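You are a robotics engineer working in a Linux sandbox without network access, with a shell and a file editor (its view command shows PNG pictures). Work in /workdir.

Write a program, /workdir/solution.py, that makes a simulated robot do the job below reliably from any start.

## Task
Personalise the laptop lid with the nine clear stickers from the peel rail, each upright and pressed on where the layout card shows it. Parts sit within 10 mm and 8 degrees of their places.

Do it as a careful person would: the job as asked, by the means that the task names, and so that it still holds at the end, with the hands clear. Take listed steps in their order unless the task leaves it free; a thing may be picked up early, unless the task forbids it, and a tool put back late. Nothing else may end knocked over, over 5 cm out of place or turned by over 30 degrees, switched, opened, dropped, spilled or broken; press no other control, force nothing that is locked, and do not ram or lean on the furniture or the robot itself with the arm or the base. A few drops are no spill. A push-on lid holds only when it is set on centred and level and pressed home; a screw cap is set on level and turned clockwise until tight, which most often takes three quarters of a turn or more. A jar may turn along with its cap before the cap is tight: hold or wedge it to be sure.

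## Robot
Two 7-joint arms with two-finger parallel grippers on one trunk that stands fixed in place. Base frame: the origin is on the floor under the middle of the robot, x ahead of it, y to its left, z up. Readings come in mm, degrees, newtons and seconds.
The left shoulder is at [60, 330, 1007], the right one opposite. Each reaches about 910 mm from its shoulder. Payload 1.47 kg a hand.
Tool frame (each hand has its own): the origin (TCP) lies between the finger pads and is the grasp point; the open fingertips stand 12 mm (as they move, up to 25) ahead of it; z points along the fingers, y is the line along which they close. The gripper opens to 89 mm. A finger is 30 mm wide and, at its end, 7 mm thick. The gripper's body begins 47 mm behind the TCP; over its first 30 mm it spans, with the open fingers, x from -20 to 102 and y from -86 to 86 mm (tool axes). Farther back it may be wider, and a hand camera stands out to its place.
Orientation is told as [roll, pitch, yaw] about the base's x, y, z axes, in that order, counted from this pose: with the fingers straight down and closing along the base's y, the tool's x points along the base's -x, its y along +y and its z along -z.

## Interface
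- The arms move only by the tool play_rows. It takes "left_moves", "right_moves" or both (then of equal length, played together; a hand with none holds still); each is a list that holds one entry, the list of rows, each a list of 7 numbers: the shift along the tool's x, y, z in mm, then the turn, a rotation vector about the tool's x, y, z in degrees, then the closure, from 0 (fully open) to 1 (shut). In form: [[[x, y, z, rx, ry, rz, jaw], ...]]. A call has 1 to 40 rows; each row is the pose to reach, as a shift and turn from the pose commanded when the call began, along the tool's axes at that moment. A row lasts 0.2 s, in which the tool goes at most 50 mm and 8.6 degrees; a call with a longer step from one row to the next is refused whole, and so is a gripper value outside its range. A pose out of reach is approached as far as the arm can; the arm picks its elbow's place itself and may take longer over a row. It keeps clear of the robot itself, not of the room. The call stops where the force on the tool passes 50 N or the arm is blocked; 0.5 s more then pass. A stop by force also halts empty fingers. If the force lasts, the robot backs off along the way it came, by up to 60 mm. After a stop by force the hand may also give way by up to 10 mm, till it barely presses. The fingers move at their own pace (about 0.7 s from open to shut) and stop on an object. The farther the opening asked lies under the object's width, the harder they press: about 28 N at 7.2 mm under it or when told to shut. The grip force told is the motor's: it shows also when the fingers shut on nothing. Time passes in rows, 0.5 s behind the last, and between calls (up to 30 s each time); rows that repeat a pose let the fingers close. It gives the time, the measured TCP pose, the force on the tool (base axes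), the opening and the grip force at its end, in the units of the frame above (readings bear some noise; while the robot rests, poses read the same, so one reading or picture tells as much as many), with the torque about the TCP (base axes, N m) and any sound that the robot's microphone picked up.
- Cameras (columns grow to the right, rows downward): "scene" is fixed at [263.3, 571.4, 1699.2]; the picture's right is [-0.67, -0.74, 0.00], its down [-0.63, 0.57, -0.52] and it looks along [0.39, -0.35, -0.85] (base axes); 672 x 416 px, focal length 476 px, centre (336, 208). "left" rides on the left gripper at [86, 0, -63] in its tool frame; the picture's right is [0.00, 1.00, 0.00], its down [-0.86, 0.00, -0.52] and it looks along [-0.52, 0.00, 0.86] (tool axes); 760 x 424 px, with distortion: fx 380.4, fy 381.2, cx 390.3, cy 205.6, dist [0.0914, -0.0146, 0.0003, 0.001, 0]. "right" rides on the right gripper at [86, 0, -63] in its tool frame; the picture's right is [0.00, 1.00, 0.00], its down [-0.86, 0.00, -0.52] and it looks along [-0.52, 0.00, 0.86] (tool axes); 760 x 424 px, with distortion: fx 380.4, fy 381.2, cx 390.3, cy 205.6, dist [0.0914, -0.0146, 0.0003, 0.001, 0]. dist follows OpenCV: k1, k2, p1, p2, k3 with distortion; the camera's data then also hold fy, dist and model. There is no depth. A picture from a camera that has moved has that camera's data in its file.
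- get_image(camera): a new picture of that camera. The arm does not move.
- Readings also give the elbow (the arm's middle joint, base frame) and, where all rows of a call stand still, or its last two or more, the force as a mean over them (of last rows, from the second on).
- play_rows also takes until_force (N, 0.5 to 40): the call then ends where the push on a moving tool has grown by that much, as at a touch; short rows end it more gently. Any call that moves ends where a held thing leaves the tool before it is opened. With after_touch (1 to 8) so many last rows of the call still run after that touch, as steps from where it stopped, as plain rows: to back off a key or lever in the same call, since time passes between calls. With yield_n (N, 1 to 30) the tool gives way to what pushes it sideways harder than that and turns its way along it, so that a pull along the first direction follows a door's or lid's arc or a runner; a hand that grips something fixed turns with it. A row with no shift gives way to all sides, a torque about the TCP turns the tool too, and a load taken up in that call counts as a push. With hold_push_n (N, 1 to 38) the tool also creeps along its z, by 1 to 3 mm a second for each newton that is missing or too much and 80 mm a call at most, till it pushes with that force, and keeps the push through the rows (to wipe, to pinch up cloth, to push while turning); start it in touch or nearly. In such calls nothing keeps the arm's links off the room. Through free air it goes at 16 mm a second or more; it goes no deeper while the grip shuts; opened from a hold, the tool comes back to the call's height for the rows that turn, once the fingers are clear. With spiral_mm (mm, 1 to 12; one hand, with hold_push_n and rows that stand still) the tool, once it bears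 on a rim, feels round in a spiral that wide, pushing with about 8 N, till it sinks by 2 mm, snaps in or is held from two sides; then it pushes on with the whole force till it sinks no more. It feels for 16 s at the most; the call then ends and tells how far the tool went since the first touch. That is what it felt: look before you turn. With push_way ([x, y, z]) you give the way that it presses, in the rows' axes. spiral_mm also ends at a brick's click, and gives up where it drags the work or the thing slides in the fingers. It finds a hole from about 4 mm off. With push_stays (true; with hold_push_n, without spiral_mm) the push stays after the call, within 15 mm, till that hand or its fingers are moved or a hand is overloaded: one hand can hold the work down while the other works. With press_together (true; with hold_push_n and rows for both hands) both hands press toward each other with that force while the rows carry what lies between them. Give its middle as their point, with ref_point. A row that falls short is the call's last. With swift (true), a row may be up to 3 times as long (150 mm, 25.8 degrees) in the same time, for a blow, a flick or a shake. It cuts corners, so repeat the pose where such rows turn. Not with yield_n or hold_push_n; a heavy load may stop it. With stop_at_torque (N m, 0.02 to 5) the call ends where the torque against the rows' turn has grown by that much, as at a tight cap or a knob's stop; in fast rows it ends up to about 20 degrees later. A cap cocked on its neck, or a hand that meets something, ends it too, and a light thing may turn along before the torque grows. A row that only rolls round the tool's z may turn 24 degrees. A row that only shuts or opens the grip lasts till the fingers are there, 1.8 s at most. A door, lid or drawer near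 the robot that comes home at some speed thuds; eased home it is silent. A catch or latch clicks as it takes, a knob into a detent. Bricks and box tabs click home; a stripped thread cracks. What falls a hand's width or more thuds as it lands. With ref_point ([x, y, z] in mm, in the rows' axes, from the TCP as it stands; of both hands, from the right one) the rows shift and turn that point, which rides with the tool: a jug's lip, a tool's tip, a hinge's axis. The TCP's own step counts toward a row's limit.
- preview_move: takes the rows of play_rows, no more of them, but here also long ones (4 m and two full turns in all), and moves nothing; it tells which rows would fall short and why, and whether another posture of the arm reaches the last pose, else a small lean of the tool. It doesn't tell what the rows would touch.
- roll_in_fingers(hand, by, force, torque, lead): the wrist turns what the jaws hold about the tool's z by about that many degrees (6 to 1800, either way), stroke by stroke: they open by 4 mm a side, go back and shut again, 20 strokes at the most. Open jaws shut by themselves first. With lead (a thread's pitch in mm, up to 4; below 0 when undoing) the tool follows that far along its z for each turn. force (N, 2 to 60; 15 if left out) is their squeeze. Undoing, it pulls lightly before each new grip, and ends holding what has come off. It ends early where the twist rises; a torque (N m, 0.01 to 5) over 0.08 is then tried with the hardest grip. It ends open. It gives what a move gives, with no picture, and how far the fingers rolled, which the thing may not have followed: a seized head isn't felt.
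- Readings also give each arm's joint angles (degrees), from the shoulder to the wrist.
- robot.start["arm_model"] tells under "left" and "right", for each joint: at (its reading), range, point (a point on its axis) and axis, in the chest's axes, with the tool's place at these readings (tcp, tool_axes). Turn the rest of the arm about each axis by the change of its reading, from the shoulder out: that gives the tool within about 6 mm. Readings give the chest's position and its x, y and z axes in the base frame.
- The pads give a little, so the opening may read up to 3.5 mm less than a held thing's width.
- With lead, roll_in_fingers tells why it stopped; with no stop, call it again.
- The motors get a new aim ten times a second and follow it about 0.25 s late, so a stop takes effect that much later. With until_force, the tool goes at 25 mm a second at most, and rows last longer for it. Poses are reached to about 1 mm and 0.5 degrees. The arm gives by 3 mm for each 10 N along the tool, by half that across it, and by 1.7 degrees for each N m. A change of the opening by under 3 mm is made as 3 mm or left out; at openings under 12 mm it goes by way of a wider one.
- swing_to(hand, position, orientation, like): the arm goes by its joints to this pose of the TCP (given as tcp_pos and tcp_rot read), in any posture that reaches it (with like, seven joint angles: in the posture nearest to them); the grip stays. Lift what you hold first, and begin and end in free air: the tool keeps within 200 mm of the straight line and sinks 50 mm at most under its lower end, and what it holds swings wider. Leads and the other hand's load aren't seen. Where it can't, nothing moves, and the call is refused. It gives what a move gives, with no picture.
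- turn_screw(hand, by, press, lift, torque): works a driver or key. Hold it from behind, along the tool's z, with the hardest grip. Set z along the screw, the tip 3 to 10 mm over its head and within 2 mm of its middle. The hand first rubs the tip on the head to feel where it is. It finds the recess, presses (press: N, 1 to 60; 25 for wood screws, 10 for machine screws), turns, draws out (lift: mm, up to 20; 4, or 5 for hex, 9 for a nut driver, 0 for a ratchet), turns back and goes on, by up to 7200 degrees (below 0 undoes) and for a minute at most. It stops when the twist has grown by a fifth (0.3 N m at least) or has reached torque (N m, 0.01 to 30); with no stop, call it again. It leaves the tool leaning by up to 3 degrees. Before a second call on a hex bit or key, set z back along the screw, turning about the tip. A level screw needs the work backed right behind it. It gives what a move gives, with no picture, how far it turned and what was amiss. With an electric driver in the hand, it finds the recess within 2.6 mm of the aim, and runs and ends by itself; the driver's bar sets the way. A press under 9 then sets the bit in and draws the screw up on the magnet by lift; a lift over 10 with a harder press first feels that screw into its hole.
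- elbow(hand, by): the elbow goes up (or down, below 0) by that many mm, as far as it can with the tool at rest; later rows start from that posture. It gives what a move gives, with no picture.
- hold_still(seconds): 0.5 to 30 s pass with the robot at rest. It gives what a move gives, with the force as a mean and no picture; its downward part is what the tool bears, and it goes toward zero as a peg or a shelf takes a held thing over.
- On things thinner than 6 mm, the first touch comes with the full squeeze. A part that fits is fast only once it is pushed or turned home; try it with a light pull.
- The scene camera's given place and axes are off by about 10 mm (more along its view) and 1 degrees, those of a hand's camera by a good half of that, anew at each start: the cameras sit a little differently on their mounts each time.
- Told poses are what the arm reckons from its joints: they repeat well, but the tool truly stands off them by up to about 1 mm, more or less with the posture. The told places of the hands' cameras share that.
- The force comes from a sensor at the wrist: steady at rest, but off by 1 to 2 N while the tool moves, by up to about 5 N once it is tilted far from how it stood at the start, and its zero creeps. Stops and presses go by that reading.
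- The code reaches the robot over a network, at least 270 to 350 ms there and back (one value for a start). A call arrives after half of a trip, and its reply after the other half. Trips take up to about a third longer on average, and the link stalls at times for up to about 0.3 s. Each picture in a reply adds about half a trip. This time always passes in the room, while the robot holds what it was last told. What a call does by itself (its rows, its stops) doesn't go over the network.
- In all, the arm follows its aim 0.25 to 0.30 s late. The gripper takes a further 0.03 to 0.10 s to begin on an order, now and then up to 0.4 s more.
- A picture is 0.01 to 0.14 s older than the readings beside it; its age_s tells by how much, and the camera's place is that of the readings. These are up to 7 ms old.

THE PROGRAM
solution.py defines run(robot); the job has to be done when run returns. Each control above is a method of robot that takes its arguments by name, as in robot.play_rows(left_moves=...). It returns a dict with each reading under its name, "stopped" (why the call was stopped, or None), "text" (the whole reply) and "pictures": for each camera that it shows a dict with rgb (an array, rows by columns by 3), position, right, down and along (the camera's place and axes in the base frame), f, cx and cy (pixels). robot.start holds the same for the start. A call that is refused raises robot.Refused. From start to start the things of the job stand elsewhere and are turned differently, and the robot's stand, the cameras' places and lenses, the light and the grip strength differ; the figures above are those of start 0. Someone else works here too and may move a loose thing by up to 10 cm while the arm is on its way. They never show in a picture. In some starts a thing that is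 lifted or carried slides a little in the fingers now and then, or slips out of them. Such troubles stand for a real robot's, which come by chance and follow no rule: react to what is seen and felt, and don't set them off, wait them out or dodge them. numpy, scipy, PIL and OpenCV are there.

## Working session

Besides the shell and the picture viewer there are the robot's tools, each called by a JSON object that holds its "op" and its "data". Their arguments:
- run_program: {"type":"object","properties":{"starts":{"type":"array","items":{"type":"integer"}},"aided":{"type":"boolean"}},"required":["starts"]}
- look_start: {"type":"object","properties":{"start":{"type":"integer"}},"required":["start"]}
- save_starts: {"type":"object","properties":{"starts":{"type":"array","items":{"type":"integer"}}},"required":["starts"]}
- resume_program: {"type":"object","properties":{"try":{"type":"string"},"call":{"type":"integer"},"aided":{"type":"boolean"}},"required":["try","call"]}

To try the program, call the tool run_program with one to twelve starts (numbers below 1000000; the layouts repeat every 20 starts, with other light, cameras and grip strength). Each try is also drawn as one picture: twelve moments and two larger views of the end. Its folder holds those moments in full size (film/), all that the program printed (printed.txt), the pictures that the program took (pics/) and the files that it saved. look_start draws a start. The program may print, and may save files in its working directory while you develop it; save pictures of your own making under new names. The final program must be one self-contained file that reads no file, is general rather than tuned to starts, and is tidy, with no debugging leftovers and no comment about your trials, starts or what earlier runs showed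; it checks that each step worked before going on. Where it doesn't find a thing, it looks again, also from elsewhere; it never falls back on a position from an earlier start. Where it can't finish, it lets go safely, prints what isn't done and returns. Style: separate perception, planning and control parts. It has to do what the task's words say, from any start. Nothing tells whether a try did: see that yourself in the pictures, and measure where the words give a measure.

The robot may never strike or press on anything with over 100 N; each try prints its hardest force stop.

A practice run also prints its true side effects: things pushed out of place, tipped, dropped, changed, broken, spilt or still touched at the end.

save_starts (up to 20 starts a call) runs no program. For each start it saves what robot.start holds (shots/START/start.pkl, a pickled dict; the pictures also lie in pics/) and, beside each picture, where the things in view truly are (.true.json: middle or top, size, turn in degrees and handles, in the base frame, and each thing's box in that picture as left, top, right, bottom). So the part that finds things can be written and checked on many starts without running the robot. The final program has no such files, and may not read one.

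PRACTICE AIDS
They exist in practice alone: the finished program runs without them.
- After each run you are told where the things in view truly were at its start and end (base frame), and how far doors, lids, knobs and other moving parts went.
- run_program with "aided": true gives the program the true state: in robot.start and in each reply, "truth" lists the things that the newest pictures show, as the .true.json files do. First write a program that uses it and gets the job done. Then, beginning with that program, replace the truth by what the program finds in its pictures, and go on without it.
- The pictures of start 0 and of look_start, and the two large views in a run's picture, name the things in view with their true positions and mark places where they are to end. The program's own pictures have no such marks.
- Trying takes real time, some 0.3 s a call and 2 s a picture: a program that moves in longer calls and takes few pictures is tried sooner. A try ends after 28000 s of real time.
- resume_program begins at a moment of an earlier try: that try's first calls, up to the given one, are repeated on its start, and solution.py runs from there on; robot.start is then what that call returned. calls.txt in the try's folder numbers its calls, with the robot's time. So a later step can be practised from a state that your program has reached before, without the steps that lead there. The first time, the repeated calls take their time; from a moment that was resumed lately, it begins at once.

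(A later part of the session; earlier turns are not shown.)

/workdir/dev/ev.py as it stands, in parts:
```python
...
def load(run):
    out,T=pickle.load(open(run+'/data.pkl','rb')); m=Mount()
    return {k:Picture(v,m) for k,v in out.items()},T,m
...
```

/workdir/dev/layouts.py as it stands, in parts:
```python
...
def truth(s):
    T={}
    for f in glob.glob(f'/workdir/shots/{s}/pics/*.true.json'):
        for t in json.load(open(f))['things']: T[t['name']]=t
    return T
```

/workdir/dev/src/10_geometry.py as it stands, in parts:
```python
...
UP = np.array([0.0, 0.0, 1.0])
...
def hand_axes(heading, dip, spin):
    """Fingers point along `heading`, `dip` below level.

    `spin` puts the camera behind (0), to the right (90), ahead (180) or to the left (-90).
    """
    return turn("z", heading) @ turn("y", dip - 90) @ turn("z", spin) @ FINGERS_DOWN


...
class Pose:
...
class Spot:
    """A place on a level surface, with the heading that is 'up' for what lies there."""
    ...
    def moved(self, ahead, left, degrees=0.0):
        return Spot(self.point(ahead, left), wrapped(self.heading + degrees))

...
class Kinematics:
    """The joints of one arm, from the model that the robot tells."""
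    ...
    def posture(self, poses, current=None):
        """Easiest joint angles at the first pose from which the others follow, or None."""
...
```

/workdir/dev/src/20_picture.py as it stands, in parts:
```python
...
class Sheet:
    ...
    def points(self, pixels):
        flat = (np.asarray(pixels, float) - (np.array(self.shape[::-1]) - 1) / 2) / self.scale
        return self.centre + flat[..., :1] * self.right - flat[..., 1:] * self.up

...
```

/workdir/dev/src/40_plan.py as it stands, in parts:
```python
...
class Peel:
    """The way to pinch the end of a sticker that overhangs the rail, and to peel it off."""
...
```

```bash
cd /workdir/dev; cat src/50_control.py src/60_task.py; cat spy.py e12.py
```

```text
# ----------------------------------------------------------------------------
# Control
# ----------------------------------------------------------------------------

class Arm:
    """Moves one hand in base-frame poses and keeps its latest readings."""

    def __init__(self, robot, side, readings):
        self.robot, self.side, self.readings = robot, side, readings
        self.kinematics = Kinematics(robot.start, side)
        self.mount = Mount()
        self.opening = FULL_OPENING

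    def reading(self, name):
        return self.readings[f"{self.side}_{name}"]

    @property
    def pose(self):
        return Pose(np.array(self.reading("tcp_pos"), float), turn("xyz", self.reading("tcp_rot")) @ FINGERS_DOWN)

    @property
    def joints(self):
        return np.array(self.reading("joint angles"), float)

    def holds_film(self):
        """With shut fingers: whether something lies between them."""
        return self.opening == 0 and self.reading("width") > 0.15

    def photograph(self):
        return Picture(self.robot.get_image(camera=self.side)["pictures"][self.side], self.mount)

    def follow(self, way, step=40.0, **options):
        """Go through `way`: poses, and numbers, which set the opening where the hand then is."""
        start = last = self.pose
        opening, rows = self.opening, []
        for goal in way:
            if not isinstance(goal, Pose):
                goal, opening = last, goal
            shift, rotation = goal.position - last.position, last.turn_to(goal)
            count = int(max(np.linalg.norm(shift) / step, np.linalg.norm(rotation) / 8)) + 1
            for share in np.arange(1, count + 1) / count:
                here = Pose(last.position + share * shift,
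                            last.axes @ Rotation.from_rotvec(share * rotation, degrees=True).as_matrix())
                rows.append([*(start.axes.T @ (here.position - start.position)).tolist(),
                             *start.turn_to(here).tolist(), 1 - opening / FULL_OPENING])
            last = goal
        if "hold_push_n" in options:
            options["push_way"] = (start.axes.T @ -UP).tolist()
        self.readings.update(self.robot.play_rows(**{f"{self.side}_moves": [rows]}, **options))
        self.opening = opening

    def move(self, way, step=40.0):
        """Follow `way` through free air and make sure that the hand has come to its end."""
        goal = [pose for pose in way if isinstance(pose, Pose)][-1]
        self.follow(way, step)
        for _ in range(2):
            if not self.pose.is_near(goal, 1.5, 1) and self.pose.is_near(goal, 25, 8) and not self.readings["stopped"]:
                self.follow([goal, goal])
        if not self.pose.is_near(goal, 4, 2):
            raise Trouble(f"the {self.side} hand did not reach its pose")

    def set_opening(self, opening):
        if opening != self.opening:
            self.follow([opening])

    def first_reachable(self, poses):
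        return next((pose for pose in poses if self.kinematics.posture([pose]) is not None), poses[-1])

    def travel(self, poses):
        """Go through free air to the first pose, in a posture from which the others can follow."""
        goal, posture = poses[0], self.kinematics.posture(poses, self.joints)
        if posture is None:
            raise Trouble(f"a pose is out of the {self.side} arm's reach")
        angles = Rotation.from_matrix(goal.axes @ FINGERS_DOWN).as_euler("xyz", degrees=True)
        try:
            self.readings.update(self.robot.swing_to(hand=self.side, position=goal.position.tolist(),
                                                     orientation=angles.tolist(), like=posture.tolist()))
        except self.robot.Refused:
            print("## REFUSED", self.side, self.joints, posture)
            way = self.kinematics.way_between(self.joints, posture)
            for first in range(0, len(way), 8):
                self.follow(way[first:first + 8])
        if not self.pose.is_near(goal, 4, 2):
            self.move([goal])


STICKER_COUNT = 9
ATTEMPTS = 4
PINCH_OPENING = 30.0
RELEASE_OPENING = 16.0
TACK_FORCE = 6.0
RUB_FORCE = 15.0


class Job:
    def __init__(self, robot):
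        readings = dict(robot.start)
        self.left, self.right = Arm(robot, "left", readings), Arm(robot, "right", readings)
        self.lid = None
        self.motifs = []
        self.on_rail = {}

    # Looking

    def look(self, choices):
        self.left.travel([self.left.first_reachable(choices)])
        return self.left.photograph()

    def study_lid_and_card(self):
        """Find the card and the lid, calibrate the camera over the lid, and read the layout."""
        trouble = Trouble("no layout card was found")
        for attempt, (point, distance, heading) in enumerate(2 * CARD_SEARCH):
            overview = self.look(views_of(np.r_[point, WORK_HEIGHT], distance, heading, 85, 15))
            card = find_card(overview)
            if card is not None:
                try:
                    return self.read_card(overview, card, 270 + 15 * attempt)
                except Trouble as error:
                    trouble = error
        raise trouble

    def read_card(self, overview, rough_card, distance):
        sides = [self.look(views_of(rough_card, distance + 20, heading, 68, 10)) for heading in (-22, 22)]
        card = fit_card(sides, rough_card)
        middle = overview.hits([overview.project(rough_card)], card.centre, card.normal)[0]
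        front = self.look(views_of(middle, distance, heading_of(-card.normal), 60, 0))

        rough_print = find_print(front, card, overview)
        if rough_print is None:
            rough_print = find_print(front, card, self.look(views_of(np.r_[middle[:2] - [250, 0], WORK_HEIGHT], 560, 0, 90, 15)))
        if rough_print is None:
            raise Trouble("the lid that the card shows was not found")
        views = [self.look(views_of(rough_print, reach, 0, dip, spin, aside)) for reach, dip, spin, aside in LID_VIEWS]
        height = calibrate(self.left.mount, views, rough_print)
        self.lid = Lid(views[3], np.r_[rough_print[:2], height], front, fit_card(sides + [front], middle))
        self.motifs = read_layout(front, self.lid)
        if len(self.motifs) != STICKER_COUNT:
            raise Trouble(f"{len(self.motifs)} stickers were read off the card")

    def survey_rail(self, motifs):
        """Find the stickers on the rail; the last look's findings stand if some stay unseen."""
        self.on_rail = {}
        for point, distance, heading in RAIL_SEARCH:
            rough = find_row(self.look(views_of(np.r_[point, WORK_HEIGHT], distance, heading, 85, 20)), motifs, self.lid)
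            if not rough:
                continue
            line = next(iter(rough.values()))
            lefts = [line.offset_of(spot)[1] for spot in rough.values()]
            try:
                found = measure_row([self.look(choices) for choices in rail_views(line, max(lefts), min(lefts))], motifs, line)
            except Trouble:
                continue
            self.on_rail = max(found, self.on_rail, key=len)
            if len(found) == len(motifs):
                return

    def track_lid(self, picture):
        """Take over the lid's place from a picture; tells whether the picture showed it."""
        spot = self.lid.locate(picture, 120)
        if spot is not None and not spot.is_near(self.lid.spot, 1.5, 0.7):
            self.lid.spot = spot
        return spot is not None

    # Fetching

    def peel(self, arm, motif, spin):
        """Pinch the sticker and lift it off the rail, after a last look at where it lies."""
        sticker = self.on_rail[motif]
        way = Peel(sticker, spin)
        if arm is self.right:
            self.left.travel([self.left.first_reachable(views_of(sticker.position, 340, sticker.heading - 75, 60, 10))])
        arm.set_opening(PINCH_OPENING)
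        arm.travel(way.key_poses)
        arm.move([way.ready])
        score, seen = match_motif(self.left.photograph(), motif, sticker, 12)
        if score < GOOD_MATCH or not seen.is_near(sticker, 4, 1):
            arm.move([way.entry])
            self.on_rail = {}
            raise Trouble("it no longer lies where it was seen")
        arm.move(way.approach)
        arm.move([0] + way.lift)
        if not arm.holds_film():
            self.on_rail = {}
            raise Trouble("the fingers missed it")

    def hand_over(self):
        way = HandOver()
        self.left.set_opening(PINCH_OPENING + 10)
        self.left.travel([way.take_back, way.take])
        self.right.travel([way.give_back, way.give])
        self.right.move([way.give])
        self.left.move([way.take, way.take, 0])
        if not self.left.holds_film():
            raise Trouble("the left hand missed it")
        self.right.move([PINCH_OPENING, way.give_back], step=15)
        self.right.travel([RIGHT_ARM_REST])

    def fetch(self, motif):
        side, spin, hold = plan_fetch(self.left.kinematics, self.right.kinematics, self.on_rail[motif],
                                      self.lid.place_of(motif), self.lid.spot)
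        if side == "left":
            self.peel(self.left, motif, spin)
        else:
            self.peel(self.right, motif, spin)
            self.hand_over()
        del self.on_rail[motif]
        return hold

    # Placing

    def lay(self, motif, hold):
        arm = self.left
        way = plan_lay_down(arm.kinematics, self.lid.place_of(motif), hold, self.lid.spot)
        arm.travel(way.key_poses)
        self.track_lid(arm.photograph())
        place = self.lid.place_of(motif)
        way = plan_lay_down(arm.kinematics, place, hold, self.lid.spot)
        arm.move([way.hover])
        self.track_lid(arm.photograph())
        arm.move(way.roll)
        arm.follow([arm.pose] * 6, hold_push_n=TACK_FORCE)
        score, seen = match_motif(arm.photograph(), motif, place, 15, range(-9, 10, 3), hold.free_rows)
        print("## laid", round(score, 2), place.offset_of(seen).round(1))
        self.release(way)
        return way

    def release(self, way):
        """Open with the tips on the lid and stroke the tab down off the finger that it sticks to."""
        arm = self.left
        arm.follow([RELEASE_OPENING] + [arm.pose.shifted(-back * way.ahead) for back in (2, 4, 4)], hold_push_n=TACK_FORCE)
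        arm.follow([arm.pose.shifted(-22 * way.ahead)], step=3, hold_push_n=TACK_FORCE)
        arm.follow([arm.pose.shifted(15 * UP - 5 * way.ahead)], step=8)
        arm.follow([0])

    def rub_down(self, motif, way):
        arm = self.left
        middle, *strokes = way.rub_down(self.lid.place_of(motif))
        arm.move([middle.shifted(15 * UP), middle.shifted(4 * UP)], step=15)
        arm.follow([arm.pose] * 6, hold_push_n=RUB_FORCE)
        sunk = arm.pose.position - middle.position
        arm.follow([stroke.shifted(sunk[2] * UP) for stroke in strokes], step=5, hold_push_n=RUB_FORCE)
        arm.move([arm.pose.shifted(15 * UP), way.hover], step=30)

    def check(self, motif):
        picture = self.left.photograph()
        self.track_lid(picture)
        place = self.lid.place_of(motif)
        score, seen = match_motif(picture, motif, place, 15, range(-12, 13, 3))
        print("## check", round(score, 2), place.offset_of(seen).round(1))

    def do(self):
        self.right.travel([RIGHT_ARM_REST])
        self.study_lid_and_card()
        self.survey_rail(self.motifs)
        for motif in sorted(self.on_rail, key=lambda motif: self.on_rail[motif].position[1]):
            hold = self.fetch(motif)
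            way = self.lay(motif, hold)
            self.rub_down(motif, way)
            self.check(motif)
            self.left.move([way.outlook])


def run(robot):
    try:
        Job(robot).do()
    except Trouble as trouble:
        print("Not done:", trouble)


# ---- development logging (not part of the final program)
import functools, time as _time, traceback, pickle as _pickle
_TARGET={'fir':(-135.4,31.4),'sun':(115.9,70.2),'mountain':(115.9,7),'letter r':(-126.8,-79),'letter i':(-84.5,-79),'letter d':(-42,-79),'letter e':(1,-79),'letter o':(84.3,-79),'letter n':(127.5,-79)}
_T={}; _N=[0]; _JOB=[None]
np.set_printoptions(precision=1,suppress=True,linewidth=200)
def _name(m): return min(_TARGET,key=lambda k:np.hypot(_TARGET[k][0]+22+m.place[1],_TARGET[k][1]-20.5-m.place[0]))
def _state(k):
    t=_T.get(f'clear {k} sticker'); lap=_T.get('laptop')
    if not t or not lap: return ''
    goal=Spot(np.array(lap['centre'],float),lap['yaw']-90).moved(_TARGET[k][1],-_TARGET[k][0])
    return f"[{k}: off {goal.offset_of(Spot(np.array(t['centre'],float),t['yaw']+90))} tilt {t['tilt']} z {t['foot_top_z']}]"
class _Spy:
    def __init__(self,robot): self._r=robot; self.start=robot.start; self.Refused=robot.Refused; self._take(robot.start)
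    def _take(self,r): _T.update({t['name']:t for t in r.get('truth',[])})
    def __getattr__(self,n):
        def call(**k):
            _N[0]+=1
            r=getattr(self._r,n)(**k); self._take(r)
            if r.get('stopped'): print('##   STOP call',_N[0],n,r['stopped'])
            return r
        return call
def _wrap(cls,n):
    f=getattr(cls,n)
    def g(self,*a,**k):
        _JOB[0]=self
        for x in a:
            if isinstance(x,Motif): self._m=_name(x)
        try: return f(self,*a,**k)
        except Trouble as e: print('##   TROUBLE in',n,e); raise
        finally:
            rd=self.left.readings
            print('##',n,'call',_N[0],'t',rd['clock'],'w',rd['left_width'],rd['right_width'],_state(self._m) if hasattr(self,'_m') else '',flush=True)
            if n=='read_card' and self.lid is not None:
                print('##   lid',self.lid.spot.position,round(self.lid.spot.heading,1),'mount',self.left.mount.error,len(self.motifs))
                try: _pickle.dump((self.left.mount.error,self.lid.spot.position,self.lid.spot.heading,[vars(m) for m in self.motifs]),open('state.pkl','wb'))
                except Exception as e: print(e)
            if n=='survey_rail':
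                for m,s in self.on_rail.items():
                    t=_T.get(f'clear {_name(m)} sticker')
                    print('##   ',_name(m),s.position,round(s.heading,1),Spot(np.array(t['centre'],float),t['yaw']+90).offset_of(s) if t else '')
    setattr(cls,n,g)
for _n in ('read_card','survey_rail','peel','hand_over','lay','release','rub_down','inspect'):
    if hasattr(Job,_n): _wrap(Job,_n)
_run=run
def run(robot):
    try: _run(_Spy(robot))
    except Exception: print('## CRASH',traceback.format_exc())
    for k in _TARGET: print('## END',_state(k))
    print('\n'*3000)

np.set_printoptions(precision=0,suppress=True,linewidth=200)
# F, opening, hand shift while opening
SETS={-111:(6,16,8),-110:(9,16,8),-136:(6,16,0),-150:(9,16,4),-144:(6,13,6.5),-146:(4,16,8)}
def run(robot):
    rd=dict(robot.start); L=Arm(robot,'left',rd); R=Arm(robot,'right',rd); T={}
    def tr(k):
        T.update({t['name']:t for t in rd['truth']}); return T[k]
    r=tr('sticker peel rail'); F,w,sh=SETS[int(r['centre'][1])]
    rail=Spot(np.array(r['centre'])*[1,1,0]+810*UP,r['yaw']+90); lap=np.array(tr('laptop')['centre'],float)
    R.travel([RIGHT_ARM_REST])
    keys=['letter n','sun','letter d','letter r','fir','letter e','letter o','mountain','letter i']
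    print('## set',F,w,sh)
    try:
      for i,(dd,dip) in enumerate(((0,105),(2,105),(-2,105),(2,99),(-2,99),(2,94),(-2,94),(2,91),(-2,91))):
        k=f'clear {keys[i]} sticker'; s=Spot(np.array(tr(k)['centre'],float),rail.heading)
        way=Peel(s.moved(dd,0),90); L.set_opening(30); L.travel(way.key_poses); L.move([way.ready]+way.approach); L.move([0]+way.lift)
        place=Spot(np.array([lap[0]-(80 if i<7 else 15),lap[1]-130+45*(i%7),777.5]),0)
        def st():
            t=tr(k); o=place.offset_of(Spot(np.array(t['centre'],float),t['yaw']+90))
            return f"({o[0]:.0f},{o[1]:.0f},{o[2]:.0f}) top{t['foot_top_z'][1]-778:.0f} tip{L.pose.position[2]-FINGERTIP*np.sin(np.radians(dip))-777.5:.1f} F{rd['left_wrist_force'][2]:.0f}"+(' STOP' if rd['stopped'] else '')
        lay=LayDown(place,Hold(90,False),dip,place)
        L.travel([lay.hover.shifted(40*UP)]+lay.key_poses[1:]); L.move([lay.hover]+lay.roll)
        L.follow([L.pose]*7,hold_push_n=F); log=[st()]
        p=L.pose.shifted(sh*lay.ahead); L.opening=w; L.follow([p]*4,hold_push_n=F)
        log.append(st())
        L.follow([L.pose.shifted(-(26+sh)*lay.ahead)],step=3,hold_push_n=F); log.append(st())
        L.follow([L.pose.shifted(22*UP-5*lay.ahead)],step=8); L.follow([0]); log.append(st())
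        print('##',(14+dd,dip),' | '.join(log),'HELD' if L.holds_film() else '',flush=True)
        if L.holds_film(): break
        L.move([lay.hover.shifted(40*UP)])
    except Exception as e: print('##',repr(e),rd['text'])
    print('\n'*3000)
```

View /workdir/start0/pics/000_scene.png

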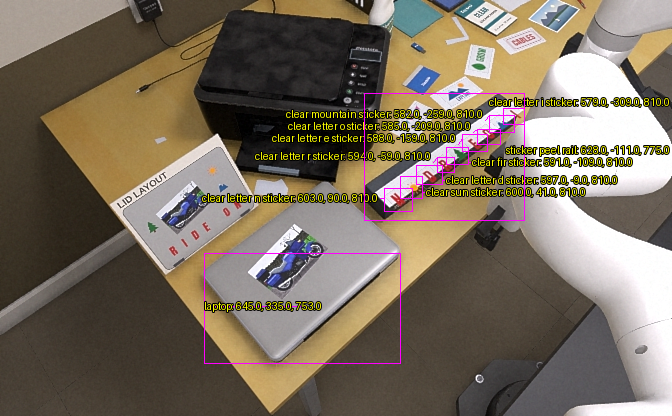

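```bash
cd /workdir; ls; ls runs | tail -30; ls runs/018_start16 runs/018_start16/film; cat dev/layouts.py dev/rp.py dev/t9.py dev/ev.py dev/show.py; nproc
```

```text
dev
pics
runs
shots
solution.py
start0
viz
016_start10
016_start13
016_start14
016_start16
016_start4
016_start6
016_start9
017_start9
018_start0
018_start16
018_start6
018_start9
019_start0
019_start1
019_start11
019_start12
019_start13
019_start14
019_start2
019_start3
019_start5
019_start6
019_start7
019_start8
020_start0
020_start11
020_start12
020_start17
020_start5
020_start8
runs/018_start16:
calls.txt
film
film.png
pics
printed.txt
solution.py
state.pkl

runs/018_start16/film:
00_0s.png
01_28s.png
02_60s.png
03_94s.png
04_126s.png
05_162s.png
06_195s.png
07_245s.png
08_305s.png
09_381s.png
10_473s.png
11_584s.png
import json,glob,numpy as np
ORDER=['letter n','sun','letter d','letter r','fir','letter e','letter o','mountain','letter i']
TARGET={'fir':(-135.4,31.4),'sun':(115.9,70.2),'mountain':(115.9,7),'letter r':(-126.8,-79),'letter i':(-84.5,-79),'letter d':(-42,-79),'letter e':(1,-79),'letter o':(84.3,-79),'letter n':(127.5,-79)}
def truth(s):
    T={}
    for f in glob.glob(f'/workdir/shots/{s}/pics/*.true.json'):
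        for t in json.load(open(f))['things']: T[t['name']]=t
    return T
from ev import *
import json
def pics(run):
    m=Mount(); out=[]
    for f in sorted(glob.glob(f'/workdir/runs/{run}/pics/*_left.png'))[1:]:
        d=json.load(open(f[:-3]+'json')); d['rgb']=cv2.imread(f)[:,:,::-1]; out.append(Picture(d,m))
    try:
        e,p,h,M=pickle.load(open(f'/workdir/runs/{run}/state.pkl','rb')); m.error=e; ms=[]
        for v in M: k=Motif.__new__(Motif); k.__dict__.update(v); ms.append(k)
        return out,Spot(p,h),ms
    except FileNotFoundError: return out,None,None
from layouts import TARGET
def name(m): return min(TARGET,key=lambda k:np.hypot(TARGET[k][0]+22+m.place[1],TARGET[k][1]-20.5-m.place[0]))
from ev import *
from layouts import *
import collections
st=pickle.load(open('/workdir/shots/0/start.pkl','rb')); L=Kinematics(st,'left'); R=Kinematics(st,'right')
h=HandOver(); print(L.posture([h.take_back,h.take]),R.posture([h.give_back,h.give]))
for s in range(20):
    T=truth(s); t=time.time()
    rail=Spot(np.array(T['sticker peel rail']['centre'])*[1,1,0]+810*UP,T['sticker peel rail']['yaw']+90)
    lap=Spot(np.array(T['laptop']['centre'])*[1,1,0]+777.5*UP,T['laptop']['yaw']-90); lid=lap.moved(20.5,22); o=[]
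    for i,k in enumerate(ORDER):
        place=lap.moved(TARGET[k][1],-TARGET[k][0])
        try:
            side,spin,hold=plan_fetch(L,R,rail.moved(-38,200-50*i),place,lid); w=plan_lay_down(L,place,hold,lid)
            o.append(f"{side[0]}{'+' if spin>0 else '-'}{np.degrees(np.arctan2(-w.hover.axes[2,2],w.hover.axes[:,2]@w.ahead)):.0f}")
        except Trouble as e: o.append('NONE')
    print(s,lap.position[:2],rail.position[:2],' '.join(o),round(time.time()-t))
import glob,pickle,time,sys
for f in sorted(glob.glob('/workdir/dev/src/*.py')): exec(compile(open(f).read(),f,'exec'))
from show import grid
np.set_printoptions(precision=2,suppress=True,linewidth=180)
def load(run):
    out,T=pickle.load(open(run+'/data.pkl','rb')); m=Mount()
    return {k:Picture(v,m) for k,v in out.items()},T,m
RUNS=sorted(glob.glob('/workdir/runs/016*'))
import sys,pickle,cv2,numpy as np
def grid(ims,nc,f=1):
    H=max(i.shape[0] for i in ims);W=max(i.shape[1] for i in ims)
    ims=[cv2.copyMakeBorder(i if i.ndim==3 else cv2.cvtColor(i,cv2.COLOR_GRAY2BGR),0,H-i.shape[0],0,W-i.shape[1],0) for i in ims]
    while len(ims)%nc: ims.append(np.zeros_like(ims[0]))
    g=np.vstack([np.hstack(ims[i:i+nc]) for i in range(0,len(ims),nc)])
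    cv2.imwrite('/workdir/viz/a.png',cv2.resize(g,None,fx=f,fy=f,interpolation=cv2.INTER_AREA)[:,:,::-1])
if __name__=='__main__':
    out,T=pickle.load(open(f'/workdir/runs/{sys.argv[1]}/data.pkl','rb')); ims=[]
    for n,p in out.items():
        im=p['rgb'][::-1,::-1].copy(); cv2.putText(im,n,(5,30),0,1,(255,255,0),2); ims.append(im)
    grid(ims,4,.62)
2
```

View /workdir/runs/018_start16/film.png

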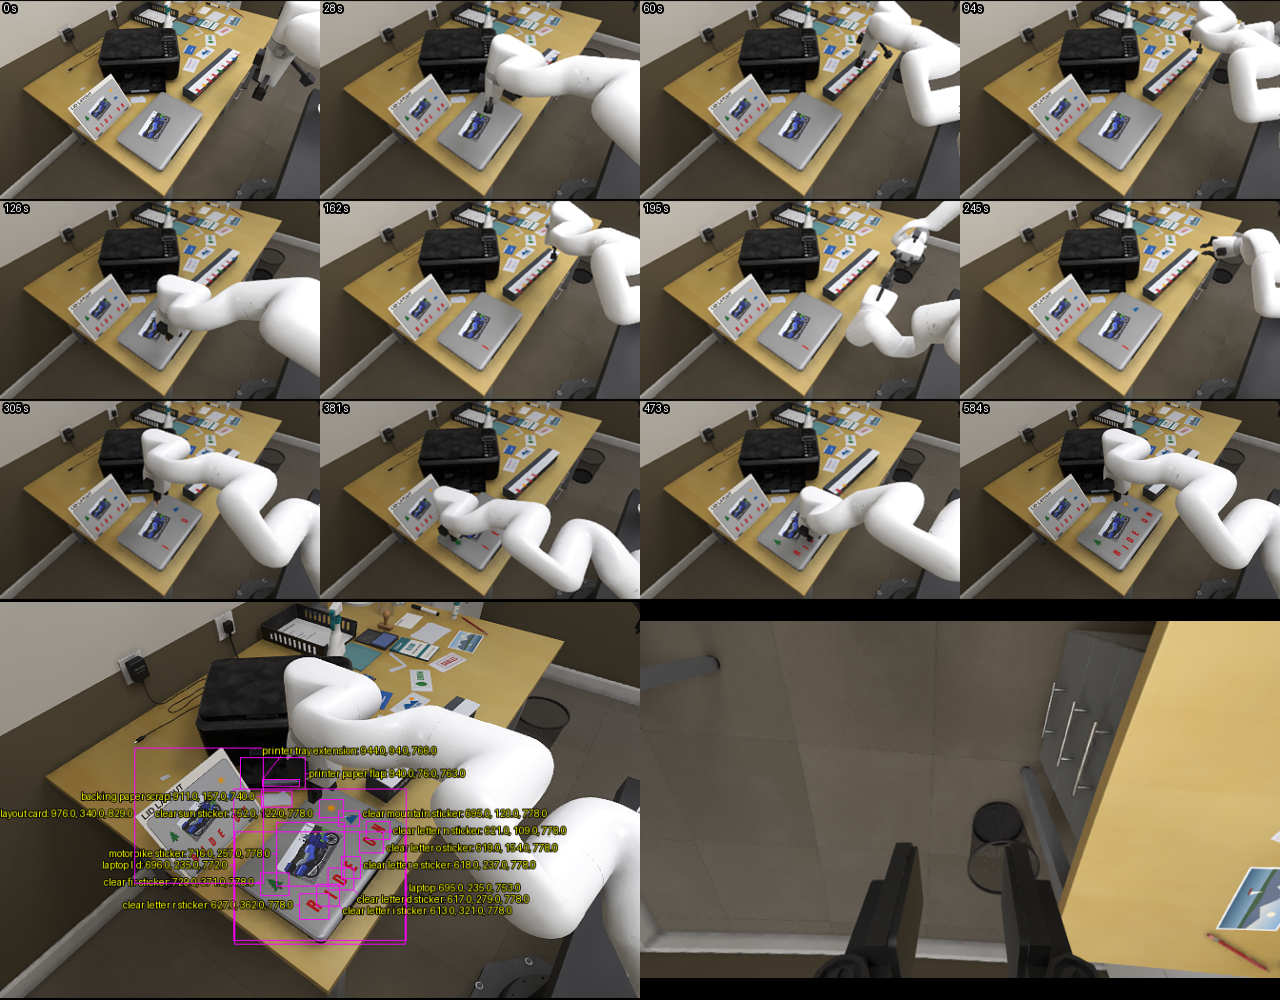

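```bash
cd /workdir; grep '##' runs/018_start16/printed.txt | head -80; cd dev; python3 -c "
from layouts import *
for s in range(20):
    T=truth(s); print(s,[ (k,np.round(T[k]['centre'][:2]).tolist(),T[k]['yaw']) for k in T if k in('laptop','sticker peel rail')],[k for k in T if 'sticker' not in k and k!='laptop'])
"
```

```text
## read_card call 21 t 43.0 w 88.7 88.7 
##   lid [716.1 250.4 779.6] -0.2 mount [  3.   -1.  -12.4  -0.4  -0.6   0.4] 9
## survey_rail call 29 t 65.9 w 88.7 88.7 
##    sun [644.2 -77.6 812. ] -6.8 [ 0.4 -1.6 -0.8]
##    fir [ 627.1 -226.4  812. ] -6.8 [ 0.3 -1.4 -0.8]
##    mountain [ 610.1 -375.1  812. ] -6.8 [ 0.2 -1.  -0.8]
##    letter n [649.2 -27.9 812. ] -6.8 [-0.5 -2.  -0.8]
##    letter r [ 632.5 -177.1  812. ] -6.8 [-0.2 -2.2 -0.8]
##    letter i [ 603.9 -424.5  812. ] -6.8 [-0.1 -0.5 -0.8]
##    letter d [ 638.4 -127.1  812. ] -6.8 [ 0.6 -1.  -0.8]
##    letter e [ 621.7 -276.6  812. ] -6.8 [ 0.9 -1.5 -0.8]
##    letter o [ 616.2 -325.9  812. ] -6.8 [ 0.4 -1.8 -0.8]
## peel call 36 t 94.2 w 88.7 0.3 [letter i: off [ -22.  -742.5   -7. ] tilt 31 z [908.0, 935.0]]
## hand_over call 44 t 119.6 w 0.3 30.1 [letter i: off [-186.  -316.5   72. ] tilt 90 z [999.0, 1037.0]]
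## laid 0.96 [-0.2 -0.5 -3. ]
## release call 55 t 140.2 w 0.0 30.1 [letter i: off [-3.   1.5  0. ] tilt 0 z [777.0, 778.0]]
## lay call 55 t 140.2 w 0.0 30.1 [letter i: off [-3.   1.5  0. ] tilt 0 z [777.0, 778.0]]
## rub_down call 60 t 153.6 w 0.0 30.1 [letter i: off [-3.   1.5  0. ] tilt 0 z [777.0, 778.0]]
## check 0.99 [-3.7  0.5  0. ]
## peel call 68 t 174.9 w 0.0 0.3 [mountain: off [-103.  -491.1   -7. ] tilt 31 z [908.0, 935.0]]
## hand_over call 76 t 201.0 w 0.3 30.1 [mountain: off [-272.  -118.1  144. ] tilt 90 z [1000.0, 1038.0]]
## laid 0.87 [ 0.1 -2.1  0. ]
## release call 87 t 221.9 w 0.0 30.1 [mountain: off [-7.   0.9  0. ] tilt 0 z [777.0, 778.0]]
## lay call 87 t 221.9 w 0.0 30.1 [mountain: off [-7.   0.9  0. ] tilt 0 z [777.0, 778.0]]
## rub_down call 92 t 236.6 w 0.0 30.1 [mountain: off [-7.   0.9  0. ] tilt 0 z [777.0, 778.0]]
## check 0.99 [-5.4 -0.6  0. ]
## peel call 100 t 252.9 w 0.3 30.1 [letter o: off [ -11.  -473.7   -7. ] tilt 31 z [907.0, 934.0]]
## laid 0.86 [1.3 0.4 0. ]
## release call 111 t 273.1 w 0.0 30.1 [letter o: off [3.  3.3 0. ] tilt 0 z [777.0, 778.0]]
## lay call 111 t 273.1 w 0.0 30.1 [letter o: off [3.  3.3 0. ] tilt 0 z [777.0, 778.0]]
## rub_down call 116 t 286.5 w 0.0 30.1 [letter o: off [3.  3.3 0. ] tilt 0 z [777.0, 778.0]]
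## check 0.91 [ 3.1  1.4 -3. ]
## peel call 124 t 301.3 w 0.3 30.1 [letter e: off [  -4. -507.   -7.] tilt 32 z [906.0, 934.0]]
## laid 0.87 [ 1.5  1.3 -3. ]
## release call 135 t 321.8 w 0.0 30.1 [letter e: off [2. 3. 0.] tilt 0 z [777.0, 778.0]]
## lay call 135 t 321.8 w 0.0 30.1 [letter e: off [2. 3. 0.] tilt 0 z [777.0, 778.0]]
## rub_down call 140 t 335.0 w 0.0 30.1 [letter e: off [2. 3. 0.] tilt 0 z [777.0, 778.0]]
## check 0.95 [1.3 1.7 0. ]
## peel call 148 t 349.5 w 0.3 30.1 [fir: off [-111.4 -593.4   -6. ] tilt 31 z [907.0, 934.0]]
## laid 0.73 [ 3.4 -2.2  9. ]
## release call 159 t 370.6 w 0.0 30.1 [fir: off [2.6 0.6 1. ] tilt 0 z [777.0, 778.0]]
## lay call 159 t 370.6 w 0.0 30.1 [fir: off [2.6 0.6 1. ] tilt 0 z [777.0, 778.0]]
## rub_down call 164 t 383.8 w 0.0 30.1 [fir: off [2.6 0.6 1. ] tilt 0 z [777.0, 778.0]]
## check 0.98 [2.2 0.3 0. ]
## peel call 172 t 398.9 w 0.3 30.1 [letter r: off [   7.  -534.8   -7. ] tilt 31 z [907.0, 934.0]]
## laid 0.87 [ 1.6 -0.1  0. ]
## release call 183 t 419.8 w 0.0 30.1 [letter r: off [11.   0.2  0. ] tilt 0 z [777.0, 778.0]]
## lay call 183 t 419.8 w 0.0 30.1 [letter r: off [11.   0.2  0. ] tilt 0 z [777.0, 778.0]]
## rub_down call 188 t 433.0 w 0.0 30.1 [letter r: off [11.   0.2  0. ] tilt 0 z [777.0, 778.0]]
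## check 0.98 [10.2  0.2  0. ]
## peel call 196 t 448.1 w 0.3 30.1 [letter d: off [  12. -401.   -6.] tilt 31 z [907.0, 934.0]]
## laid 0.87 [ 1.2 -0.4  3. ]
## release call 207 t 468.8 w 0.0 30.1 [letter d: off [1. 2. 0.] tilt 0 z [777.0, 778.0]]
## lay call 207 t 468.8 w 0.0 30.1 [letter d: off [1. 2. 0.] tilt 0 z [777.0, 778.0]]
## rub_down call 212 t 481.8 w 0.0 30.1 [letter d: off [1. 2. 0.] tilt 0 z [777.0, 778.0]]
## check 0.97 [0.9 1.  0. ]
## peel call 220 t 497.1 w 0.3 30.1 [sun: off [-132.2 -194.1   -7. ] tilt 31 z [906.0, 933.0]]
## laid 0.91 [ 1.6 -0.3 -3. ]
## release call 231 t 518.7 w 0.0 30.1 [sun: off [-13.2   2.9   0. ] tilt 0 z [777.0, 778.0]]
## lay call 231 t 518.7 w 0.0 30.1 [sun: off [-13.2   2.9   0. ] tilt 0 z [777.0, 778.0]]
## rub_down call 236 t 532.4 w 0.0 30.1 [sun: off [-13.2   2.9   0. ] tilt 0 z [777.0, 778.0]]
## check 0.98 [-13.9   1.2   0. ]
## peel call 244 t 547.7 w 0.3 30.1 [letter n: off [  21.  -134.5   -7. ] tilt 31 z [907.0, 934.0]]
## laid 0.89 [ 1.1 -1.4  3. ]
## release call 255 t 568.4 w 0.0 30.1 [letter n: off [ 5.   1.5 -1. ] tilt 0 z [777.0, 778.0]]
## lay call 255 t 568.4 w 0.0 30.1 [letter n: off [ 5.   1.5 -1. ] tilt 0 z [777.0, 778.0]]
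## rub_down call 260 t 581.4 w 0.0 30.1 [letter n: off [ 5.   1.5 -1. ] tilt 0 z [777.0, 778.0]]
## check 0.92 [5.4 1.5 0. ]
## END [fir: off [2.6 0.6 1. ] tilt 0 z [777.0, 778.0]]
## END [sun: off [-13.2   2.9   0. ] tilt 0 z [777.0, 778.0]]
## END [mountain: off [-7.   0.9  0. ] tilt 0 z [777.0, 778.0]]
## END [letter r: off [11.   0.2  0. ] tilt 0 z [777.0, 778.0]]
## END [letter i: off [-3.   1.5  0. ] tilt 0 z [777.0, 778.0]]
## END [letter d: off [1. 2. 0.] tilt 0 z [777.0, 778.0]]
## END [letter e: off [2. 3. 0.] tilt 0 z [777.0, 778.0]]
## END [letter o: off [3.  3.3 0. ] tilt 0 z [777.0, 778.0]]
## END [letter n: off [ 5.   1.5 -1. ] tilt 0 z [777.0, 778.0]]
0 [('laptop', [645.0, 335.0], 90.0), ('sticker peel rail', [628.0, -111.0], -93.0)] []
1 [('laptop', [695.0, 285.0], 90.0), ('sticker peel rail', [693.0, -179.0], -90.0)] ['laptop lid']
2 [('laptop', [645.0, 235.0], 90.0), ('sticker peel rail', [611.0, -207.0], -95.0)] ['laptop lid', 'printer power button', 'printer copy button']
3 [('laptop', [695.0, 335.0], 90.0), ('sticker peel rail', [638.0, -166.0], -100.0)] ['laptop lid']
4 [('laptop', [645.0, 185.0], 90.0), ('sticker peel rail', [574.0, -244.0], -98.0)] ['laptop lid']
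5 [('laptop', [645.0, 335.0], 90.0), ('sticker peel rail', [601.0, -110.0], -105.0)] ['laptop lid']
6 [('laptop', [695.0, 285.0], 90.0), ('sticker peel rail', [631.0, -185.0], -81.0)] ['laptop lid']
7 [('laptop', [695.0, 335.0], 90.0), ('sticker peel rail', [639.0, -130.0], -89.0)] ['laptop lid']
8 [('laptop', [645.0, 335.0], 90.0), ('sticker peel rail', [520.0, -136.0], -90.0)] ['laptop lid']
9 [('laptop', [596.0, 273.0], -89.0), ('sticker peel rail', [581.0, -212.0], -100.0)] ['laptop lid']
10 [('laptop', [695.0, 285.0], 90.0), ('sticker peel rail', [648.0, -166.0], -97.0)] ['laptop lid']
11 [('laptop', [645.0, 335.0], 90.0), ('sticker peel rail', [573.0, -146.0], -85.0)] ['laptop lid']
12 [('laptop', [645.0, 285.0], 90.0), ('sticker peel rail', [616.0, -150.0], -102.0)] ['laptop lid']
13 [('laptop', [695.0, 335.0], 90.0), ('sticker peel rail', [625.0, -164.0], -89.0)] []
14 [('laptop', [695.0, 285.0], 90.0), ('sticker peel rail', [653.0, -177.0], -78.0)] ['laptop lid']
15 [('laptop', [695.0, 335.0], 90.0), ('sticker peel rail', [625.0, -155.0], -97.0)] []
16 [('laptop', [695.0, 235.0], 90.0), ('sticker peel rail', [664.0, -229.0], -96.0)] []
17 [('laptop', [645.0, 335.0], 90.0), ('sticker peel rail', [565.0, -144.0], -99.0)] ['laptop lid']
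18 [('laptop', [695.0, 285.0], 90.0), ('sticker peel rail', [618.0, -213.0], -99.0)] []
19 [('laptop', [695.0, 335.0], 90.0), ('sticker peel rail', [613.0, -117.0], -99.0)] []
```

```bash
cd /workdir; for r in runs/020_*; do echo $r; grep '##' $r/printed.txt; done
```

```text
runs/020_start0
## set 6 16 8
## (14, 105) (8,2,0) top17 tip4.6 F6 | (8,2,0) top14 tip1.9 F3 | (0,2,0) top0 tip4.3 F6 | (0,2,0) top0 tip21.9 F-0 
## (16, 105) (9,0,0) top17 tip1.5 F5 | (14,1,-1) top17 tip-1.4 F4 | (5,1,-1) top0 tip4.4 F5 | (5,1,-1) top0 tip22.0 F-0 
## (12, 105) (9,0,0) top17 tip5.1 F4 | (11,0,0) top17 tip2.9 F4 | (2,0,0) top0 tip4.3 F5 | (2,0,0) top0 tip22.0 F0 
## (16, 99) (9,1,0) top17 tip3.1 F6 | (9,1,0) top14 tip1.2 F5 | (0,1,0) top0 tip2.8 F6 | (0,1,0) top0 tip20.5 F-0 
## (12, 99) (7,1,0) top17 tip6.6 F6 | (16,1,0) top14 tip2.9 F5 | (13,1,0) top0 tip2.6 F5 | (13,1,0) top0 tip20.6 F0 
## (16, 94) (10,0,-1) top17 tip2.8 F7 | (10,1,0) top16 tip1.1 F6 | (2,1,0) top0 tip1.8 F6 | (2,1,0) top0 tip19.5 F0 
## (12, 94) (8,2,0) top17 tip7.5 F7 | (15,2,0) top11 tip2.0 F6 | (14,2,0) top0 tip1.5 F6 | (14,2,0) top0 tip18.7 F0 
## (16, 91) (9,1,0) top17 tip3.1 F6 | (9,1,0) top17 tip0.8 F6 | (0,1,0) top0 tip1.4 F6 | (0,1,0) top0 tip18.3 F0 
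## (12, 91) (9,2,0) top17 tip7.4 F6 | (14,2,0) top14 tip1.8 F4 | (11,2,0) top1 tip1.1 F5 | (11,2,0) top1 tip18.6 F0 
runs/020_start11
## set 4 16 8
## (14, 105) (9,0,0) top17 tip2.8 F5 | (8,0,0) top13 tip0.9 F3 | (0,0,0) top0 tip4.1 F5 | (0,0,0) top0 tip23.5 F-0 
## (16, 105) (10,0,0) top17 tip2.4 F5 | (16,0,0) top17 tip0.6 F3 | (8,0,0) top0 tip4.1 F4 | (8,0,0) top0 tip23.2 F-0 
## (12, 105) (10,1,0) top17 tip5.7 F4 | (17,1,0) top0 tip3.7 F3 | (17,1,0) top0 tip3.7 F4 | (17,1,0) top0 tip24.3 F-0 
## (16, 99) (10,1,0) top17 tip2.1 F4 | (15,1,0) top17 tip1.2 F3 | (7,1,0) top0 tip2.7 F4 | (7,1,0) top0 tip22.4 F-0 
## (12, 99) (10,0,0) top17 tip5.5 F3 | (17,0,0) top15 tip2.7 F2 | (13,0,0) top0 tip2.3 F4 | (13,0,0) top0 tip22.3 F-0 
## (16, 94) (10,1,0) top17 tip2.9 F5 | (10,1,0) top16 tip1.4 F4 | (1,1,0) top0 tip1.8 F3 | (1,1,0) top0 tip21.6 F0 
## (12, 94) (11,2,0) top17 tip5.8 F4 | (14,2,0) top17 tip1.9 F2 | (7,2,0) top0 tip1.6 F4 | (7,2,0) top0 tip21.3 F-0 
## (16, 91) (9,-1,0) top17 tip2.4 F4 | (14,-1,0) top15 tip1.1 F4 | (9,-1,0) top0 tip0.6 F4 | (9,-1,0) top0 tip19.6 F-0 
## Trouble("a pose is out of the left arm's reach") clock: 237.9
runs/020_start12
## set 9 16 4
## (14, 105) (10,1,0) top17 tip3.9 F8 | (10,1,0) top17 tip0.3 F6 | (1,1,0) top0 tip4.3 F8 | (1,1,0) top0 tip19.3 F0 
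## (16, 105) (10,-1,0) top17 tip1.6 F10 | (10,-1,0) top17 tip-1.1 F5 | (1,-1,0) top0 tip4.2 F9 | (1,-1,0) top0 tip19.0 F-0 
## (12, 105) (8,0,0) top17 tip4.8 F8 | (8,0,0) top17 tip2.1 F6 | (0,0,0) top0 tip4.1 F8 | (0,0,0) top0 tip18.9 F-0 
## (16, 99) (8,0,0) top17 tip2.1 F11 | (8,0,0) top17 tip-0.6 F8 | (0,0,0) top0 tip2.8 F8 | (0,0,0) top0 tip17.6 F-0 
## (12, 99) (9,2,0) top17 tip5.7 F8 | (13,2,0) top11 tip2.9 F9 | (12,2,0) top0 tip2.9 F8 | (12,2,0) top0 tip18.1 F-0 
## (16, 94) (9,2,0) top17 tip1.4 F8 | (9,2,0) top17 tip0.3 F8 | (0,2,0) top0 tip1.6 F10 | (0,2,0) top0 tip16.3 F-0 
## (12, 94) (9,5,0) top17 tip8.2 F9 | (8,5,0) top17 tip1.3 F6 | (0,5,0) top0 tip1.8 F8 | (0,5,0) top0 tip16.2 F-0 
## (16, 91) (10,1,0) top17 tip4.1 F9 | (8,1,0) top17 tip0.7 F8 | (1,1,0) top0 tip1.1 F10 | (1,1,0) top0 tip14.7 F-0 
## (12, 91) (10,1,0) top17 tip5.9 F8 | (14,1,0) top3 tip1.2 F7 | (14,1,0) top0 tip0.8 F8 | (14,1,0) top0 tip14.5 F-0 
runs/020_start17
## set 6 13 6.5
## (14, 105) (10,1,-1) top17 tip3.5 F4 | (17,1,-1) top17 tip1.8 F4 | (11,1,0) top0 tip3.0 F5 | (11,1,0) top0 tip21.4 F0 
## (16, 105) (9,2,0) top17 tip2.8 F5 | (9,2,0) top14 tip0.8 F4 | (1,2,0) top0 tip3.7 F6 | (1,2,0) top0 tip21.1 F-0 
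## (12, 105) (9,1,0) top17 tip5.1 F6 | (9,1,0) top16 tip3.1 F4 | (1,1,0) top0 tip3.7 F6 | (1,1,0) top0 tip21.4 F0 
## (16, 99) (10,2,0) top17 tip2.3 F4 | (10,2,0) top16 tip0.8 F4 | (2,2,0) top0 tip2.4 F5 | (2,2,0) top0 tip19.7 F0 
## (12, 99) (10,2,-1) top17 tip5.4 F5 | (10,2,-1) top16 tip2.2 F5 | (1,2,-1) top0 tip2.4 F5 | (1,2,-1) top0 tip20.0 F-0 
## (16, 94) (11,1,0) top17 tip3.1 F5 | (11,1,0) top17 tip0.6 F5 | (2,1,0) top0 tip1.3 F5 | (2,1,0) top0 tip18.7 F0 
## (12, 94) (9,1,0) top17 tip6.5 F5 | (9,1,0) top17 tip1.5 F5 | (1,1,0) top0 tip1.4 F5 | (1,1,0) top0 tip19.1 F-0 
## (16, 91) (9,0,-1) top17 tip3.3 F6 | (9,0,-1) top17 tip0.8 F5 | (1,0,-1) top0 tip0.6 F5 | (1,0,-1) top0 tip18.0 F0 
## (12, 91) (9,1,0) top17 tip5.6 F6 | (13,1,0) top16 tip0.7 F4 | (8,1,0) top0 tip0.3 F6 | (8,1,0) top0 tip18.5 F0 
runs/020_start5
## set 9 16 8
## (14, 105) (8,0,0) top17 tip4.1 F10 | (9,0,0) top10 tip0.4 F6 | (0,0,0) top0 tip4.3 F9 | (0,0,0) top0 tip20.1 F0 
## (16, 105) (9,1,0) top17 tip1.5 F9 | (9,1,0) top12 tip-1.3 F9 | (1,1,0) top1 tip4.3 F0 STOP | (1,1,0) top1 tip26.1 F0 
## (12, 105) (8,2,0) top17 tip5.2 F8 | (8,2,0) top9 tip0.6 F6 | (-1,2,0) top0 tip4.4 F9 | (-1,2,0) top0 tip19.0 F-0 
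## (16, 99) (9,1,0) top17 tip1.6 F7 | (9,1,0) top17 tip-0.7 F9 | (1,1,0) top0 tip2.9 F10 | (1,1,0) top0 tip17.2 F-0 
## (12, 99) (7,1,0) top17 tip4.6 F12 | (8,1,0) top11 tip1.3 F6 | (-1,1,0) top0 tip3.1 F8 | (-1,1,0) top0 tip18.0 F-0 
## (16, 94) (9,1,0) top17 tip2.6 F9 | (9,1,0) top13 tip0.9 F8 | (1,1,0) top0 tip1.9 F9 | (1,1,0) top0 tip16.9 F-0 
## (12, 94) (8,0,0) top17 tip5.9 F6 | (10,0,0) top24 tip1.7 F6 | (-4,0,0) top4 tip1.9 F8 | (-4,0,0) top0 tip17.0 F-0 
## (16, 91) (9,1,0) top17 tip3.5 F9 | (9,1,0) top16 tip0.9 F9 | (1,1,0) top0 tip1.3 F8 | (1,1,0) top0 tip15.3 F-0 
## (12, 91) (9,2,0) top17 tip5.9 F9 | (9,2,0) top17 tip0.8 F8 | (0,2,0) top0 tip1.2 F9 | (0,2,0) top0 tip14.3 F-0 
runs/020_start8
## set 6 16 0
## (14, 105) (10,0,0) top17 tip2.1 F6 | (9,0,0) top17 tip1.0 F5 | (2,0,0) top0 tip4.4 F6 | (2,0,0) top0 tip22.9 F1 
## (16, 105) (8,1,0) top17 tip1.9 F6 | (8,1,0) top17 tip0.4 F6 | (1,1,0) top0 tip4.8 F6 | (1,1,0) top0 tip22.4 F-0 
## (12, 105) (8,1,0) top17 tip6.1 F5 | (9,1,0) top0 tip3.9 F5 | (9,1,0) top0 tip4.0 F6 | (9,1,0) top0 tip22.1 F0 
## (16, 99) (9,-1,0) top17 tip2.0 F7 | (8,-1,0) top17 tip0.6 F4 | (1,-1,0) top0 tip3.1 F6 | (1,-1,0) top0 tip20.6 F0 
## (12, 99) (9,0,0) top17 tip6.8 F5 | (6,0,0) top16 tip3.8 F4 | (0,0,0) top0 tip3.1 F6 | (0,0,0) top0 tip21.2 F0 
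## (16, 94) (9,1,0) top17 tip2.8 F7 | (6,1,0) top16 tip1.9 F6 | (1,1,0) top0 tip2.2 F5 | (1,1,0) top0 tip19.6 F0 
## REFUSED left [ -13.   18.    3.   99.   -2.   67. -100.] [ 69.  32.   5.  94. -75.  62.  28.]
## Trouble('the left hand did not reach its pose') clock: 190.8
```

```bash
cd /workdir/dev; tail -5 ../runs/020_start8/calls.txt | cut -c1-400; cat > t11.py <<'E'
from ev import *
from layouts import *
st=pickle.load(open('/workdir/shots/0/start.pkl','rb')); L=Kinematics(st,'left'); R=Kinematics(st,'right')
print(L.points, L.limits)
def pts(K,j):
    turns = Rotation.from_rotvec(K.axes * (j - K.rest)[:, None], degrees=True).as_matrix()
    rotation, shift = np.eye(3), np.zeros(3); P=[]
    for i in range(7):
        p=rotation @ K.points[i] + shift; P.append(p); rotation = rotation @ turns[i]; shift = p - rotation @ K.points[i]
    return np.array(P)
for p in ([300,-600,1080],[200,-800,1080],[150,-880,1050],[60,-850,1050]):
    j=R.posture([Pose(np.array(p,float),hand_axes(-85,90,0))]); print(p,j,pts(R,j)[[3,5]].round())
T=truth(8); rail=Spot(np.array(T['sticker peel rail']['centre'])*[1,1,0]+810*UP,T['sticker peel rail']['yaw']+90)
for PICK_DIP in (30,45):
  for i in (5,6,7,8):
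    for K,n in ((L,'L'),(R,'R')):
      for spin in (90,-90):
        w=Peel(rail.moved(-38,200-50*i),spin); j=K.posture(w.key_poses)
        print(PICK_DIP,i,n,spin,None if j is None else (j.round(),pts(K,j)[[3,5]].round().tolist()))
E
python3 t11.py
```

```text
76 183.4 s play_rows
77 187.0 s play_rows
78 188.0 s play_rows
79 189.8 s play_rows
80 190.8 s play_rows
[[  60.17  330.09 1007.1 ]
 [  60.17  330.09 1007.1 ]
 [  -6.61  450.2  1265.9 ]
 [  31.98  422.79 1288.5 ]
 [ 302.34  205.94 1345.1 ]
 [ 302.34  205.94 1345.1 ]
 [ 359.63  155.93 1248.2 ]] [[-175.  175.]
 [-116.  118.]
 [-175.  175.]
 [  -3.  181.]
 [-175.  175.]
 [   0.  178.]
 [-175.  175.]]
[300, -600, 1080] [ -43.92  -22.77   -3.54  120.7    -1.38   82.02 -142.02] [[  11. -287. 1298.]
 [ 248. -544. 1327.]]
[200, -800, 1080] [ -80.23    2.27    7.02   95.77   -0.28   81.95 -168.18] [[  77. -392. 1298.]
 [ 178. -727. 1327.]]Traceback (most recent call last):
  File "/workdir/dev/t11.py", line 12, in <module>
    j=R.posture([Pose(np.array(p,float),hand_axes(-85,90,0))]); print(p,j,pts(R,j)[[3,5]].round())
                                                                          ~~~^^^^^
  File "/workdir/dev/t11.py", line 6, in pts
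    turns = Rotation.from_rotvec(K.axes * (j - K.rest)[:, None], degrees=True).as_matrix()
                                           ~~^~~~~~~~
TypeError: unsupported operand type(s) for -: 'NoneType' and 'float'
```

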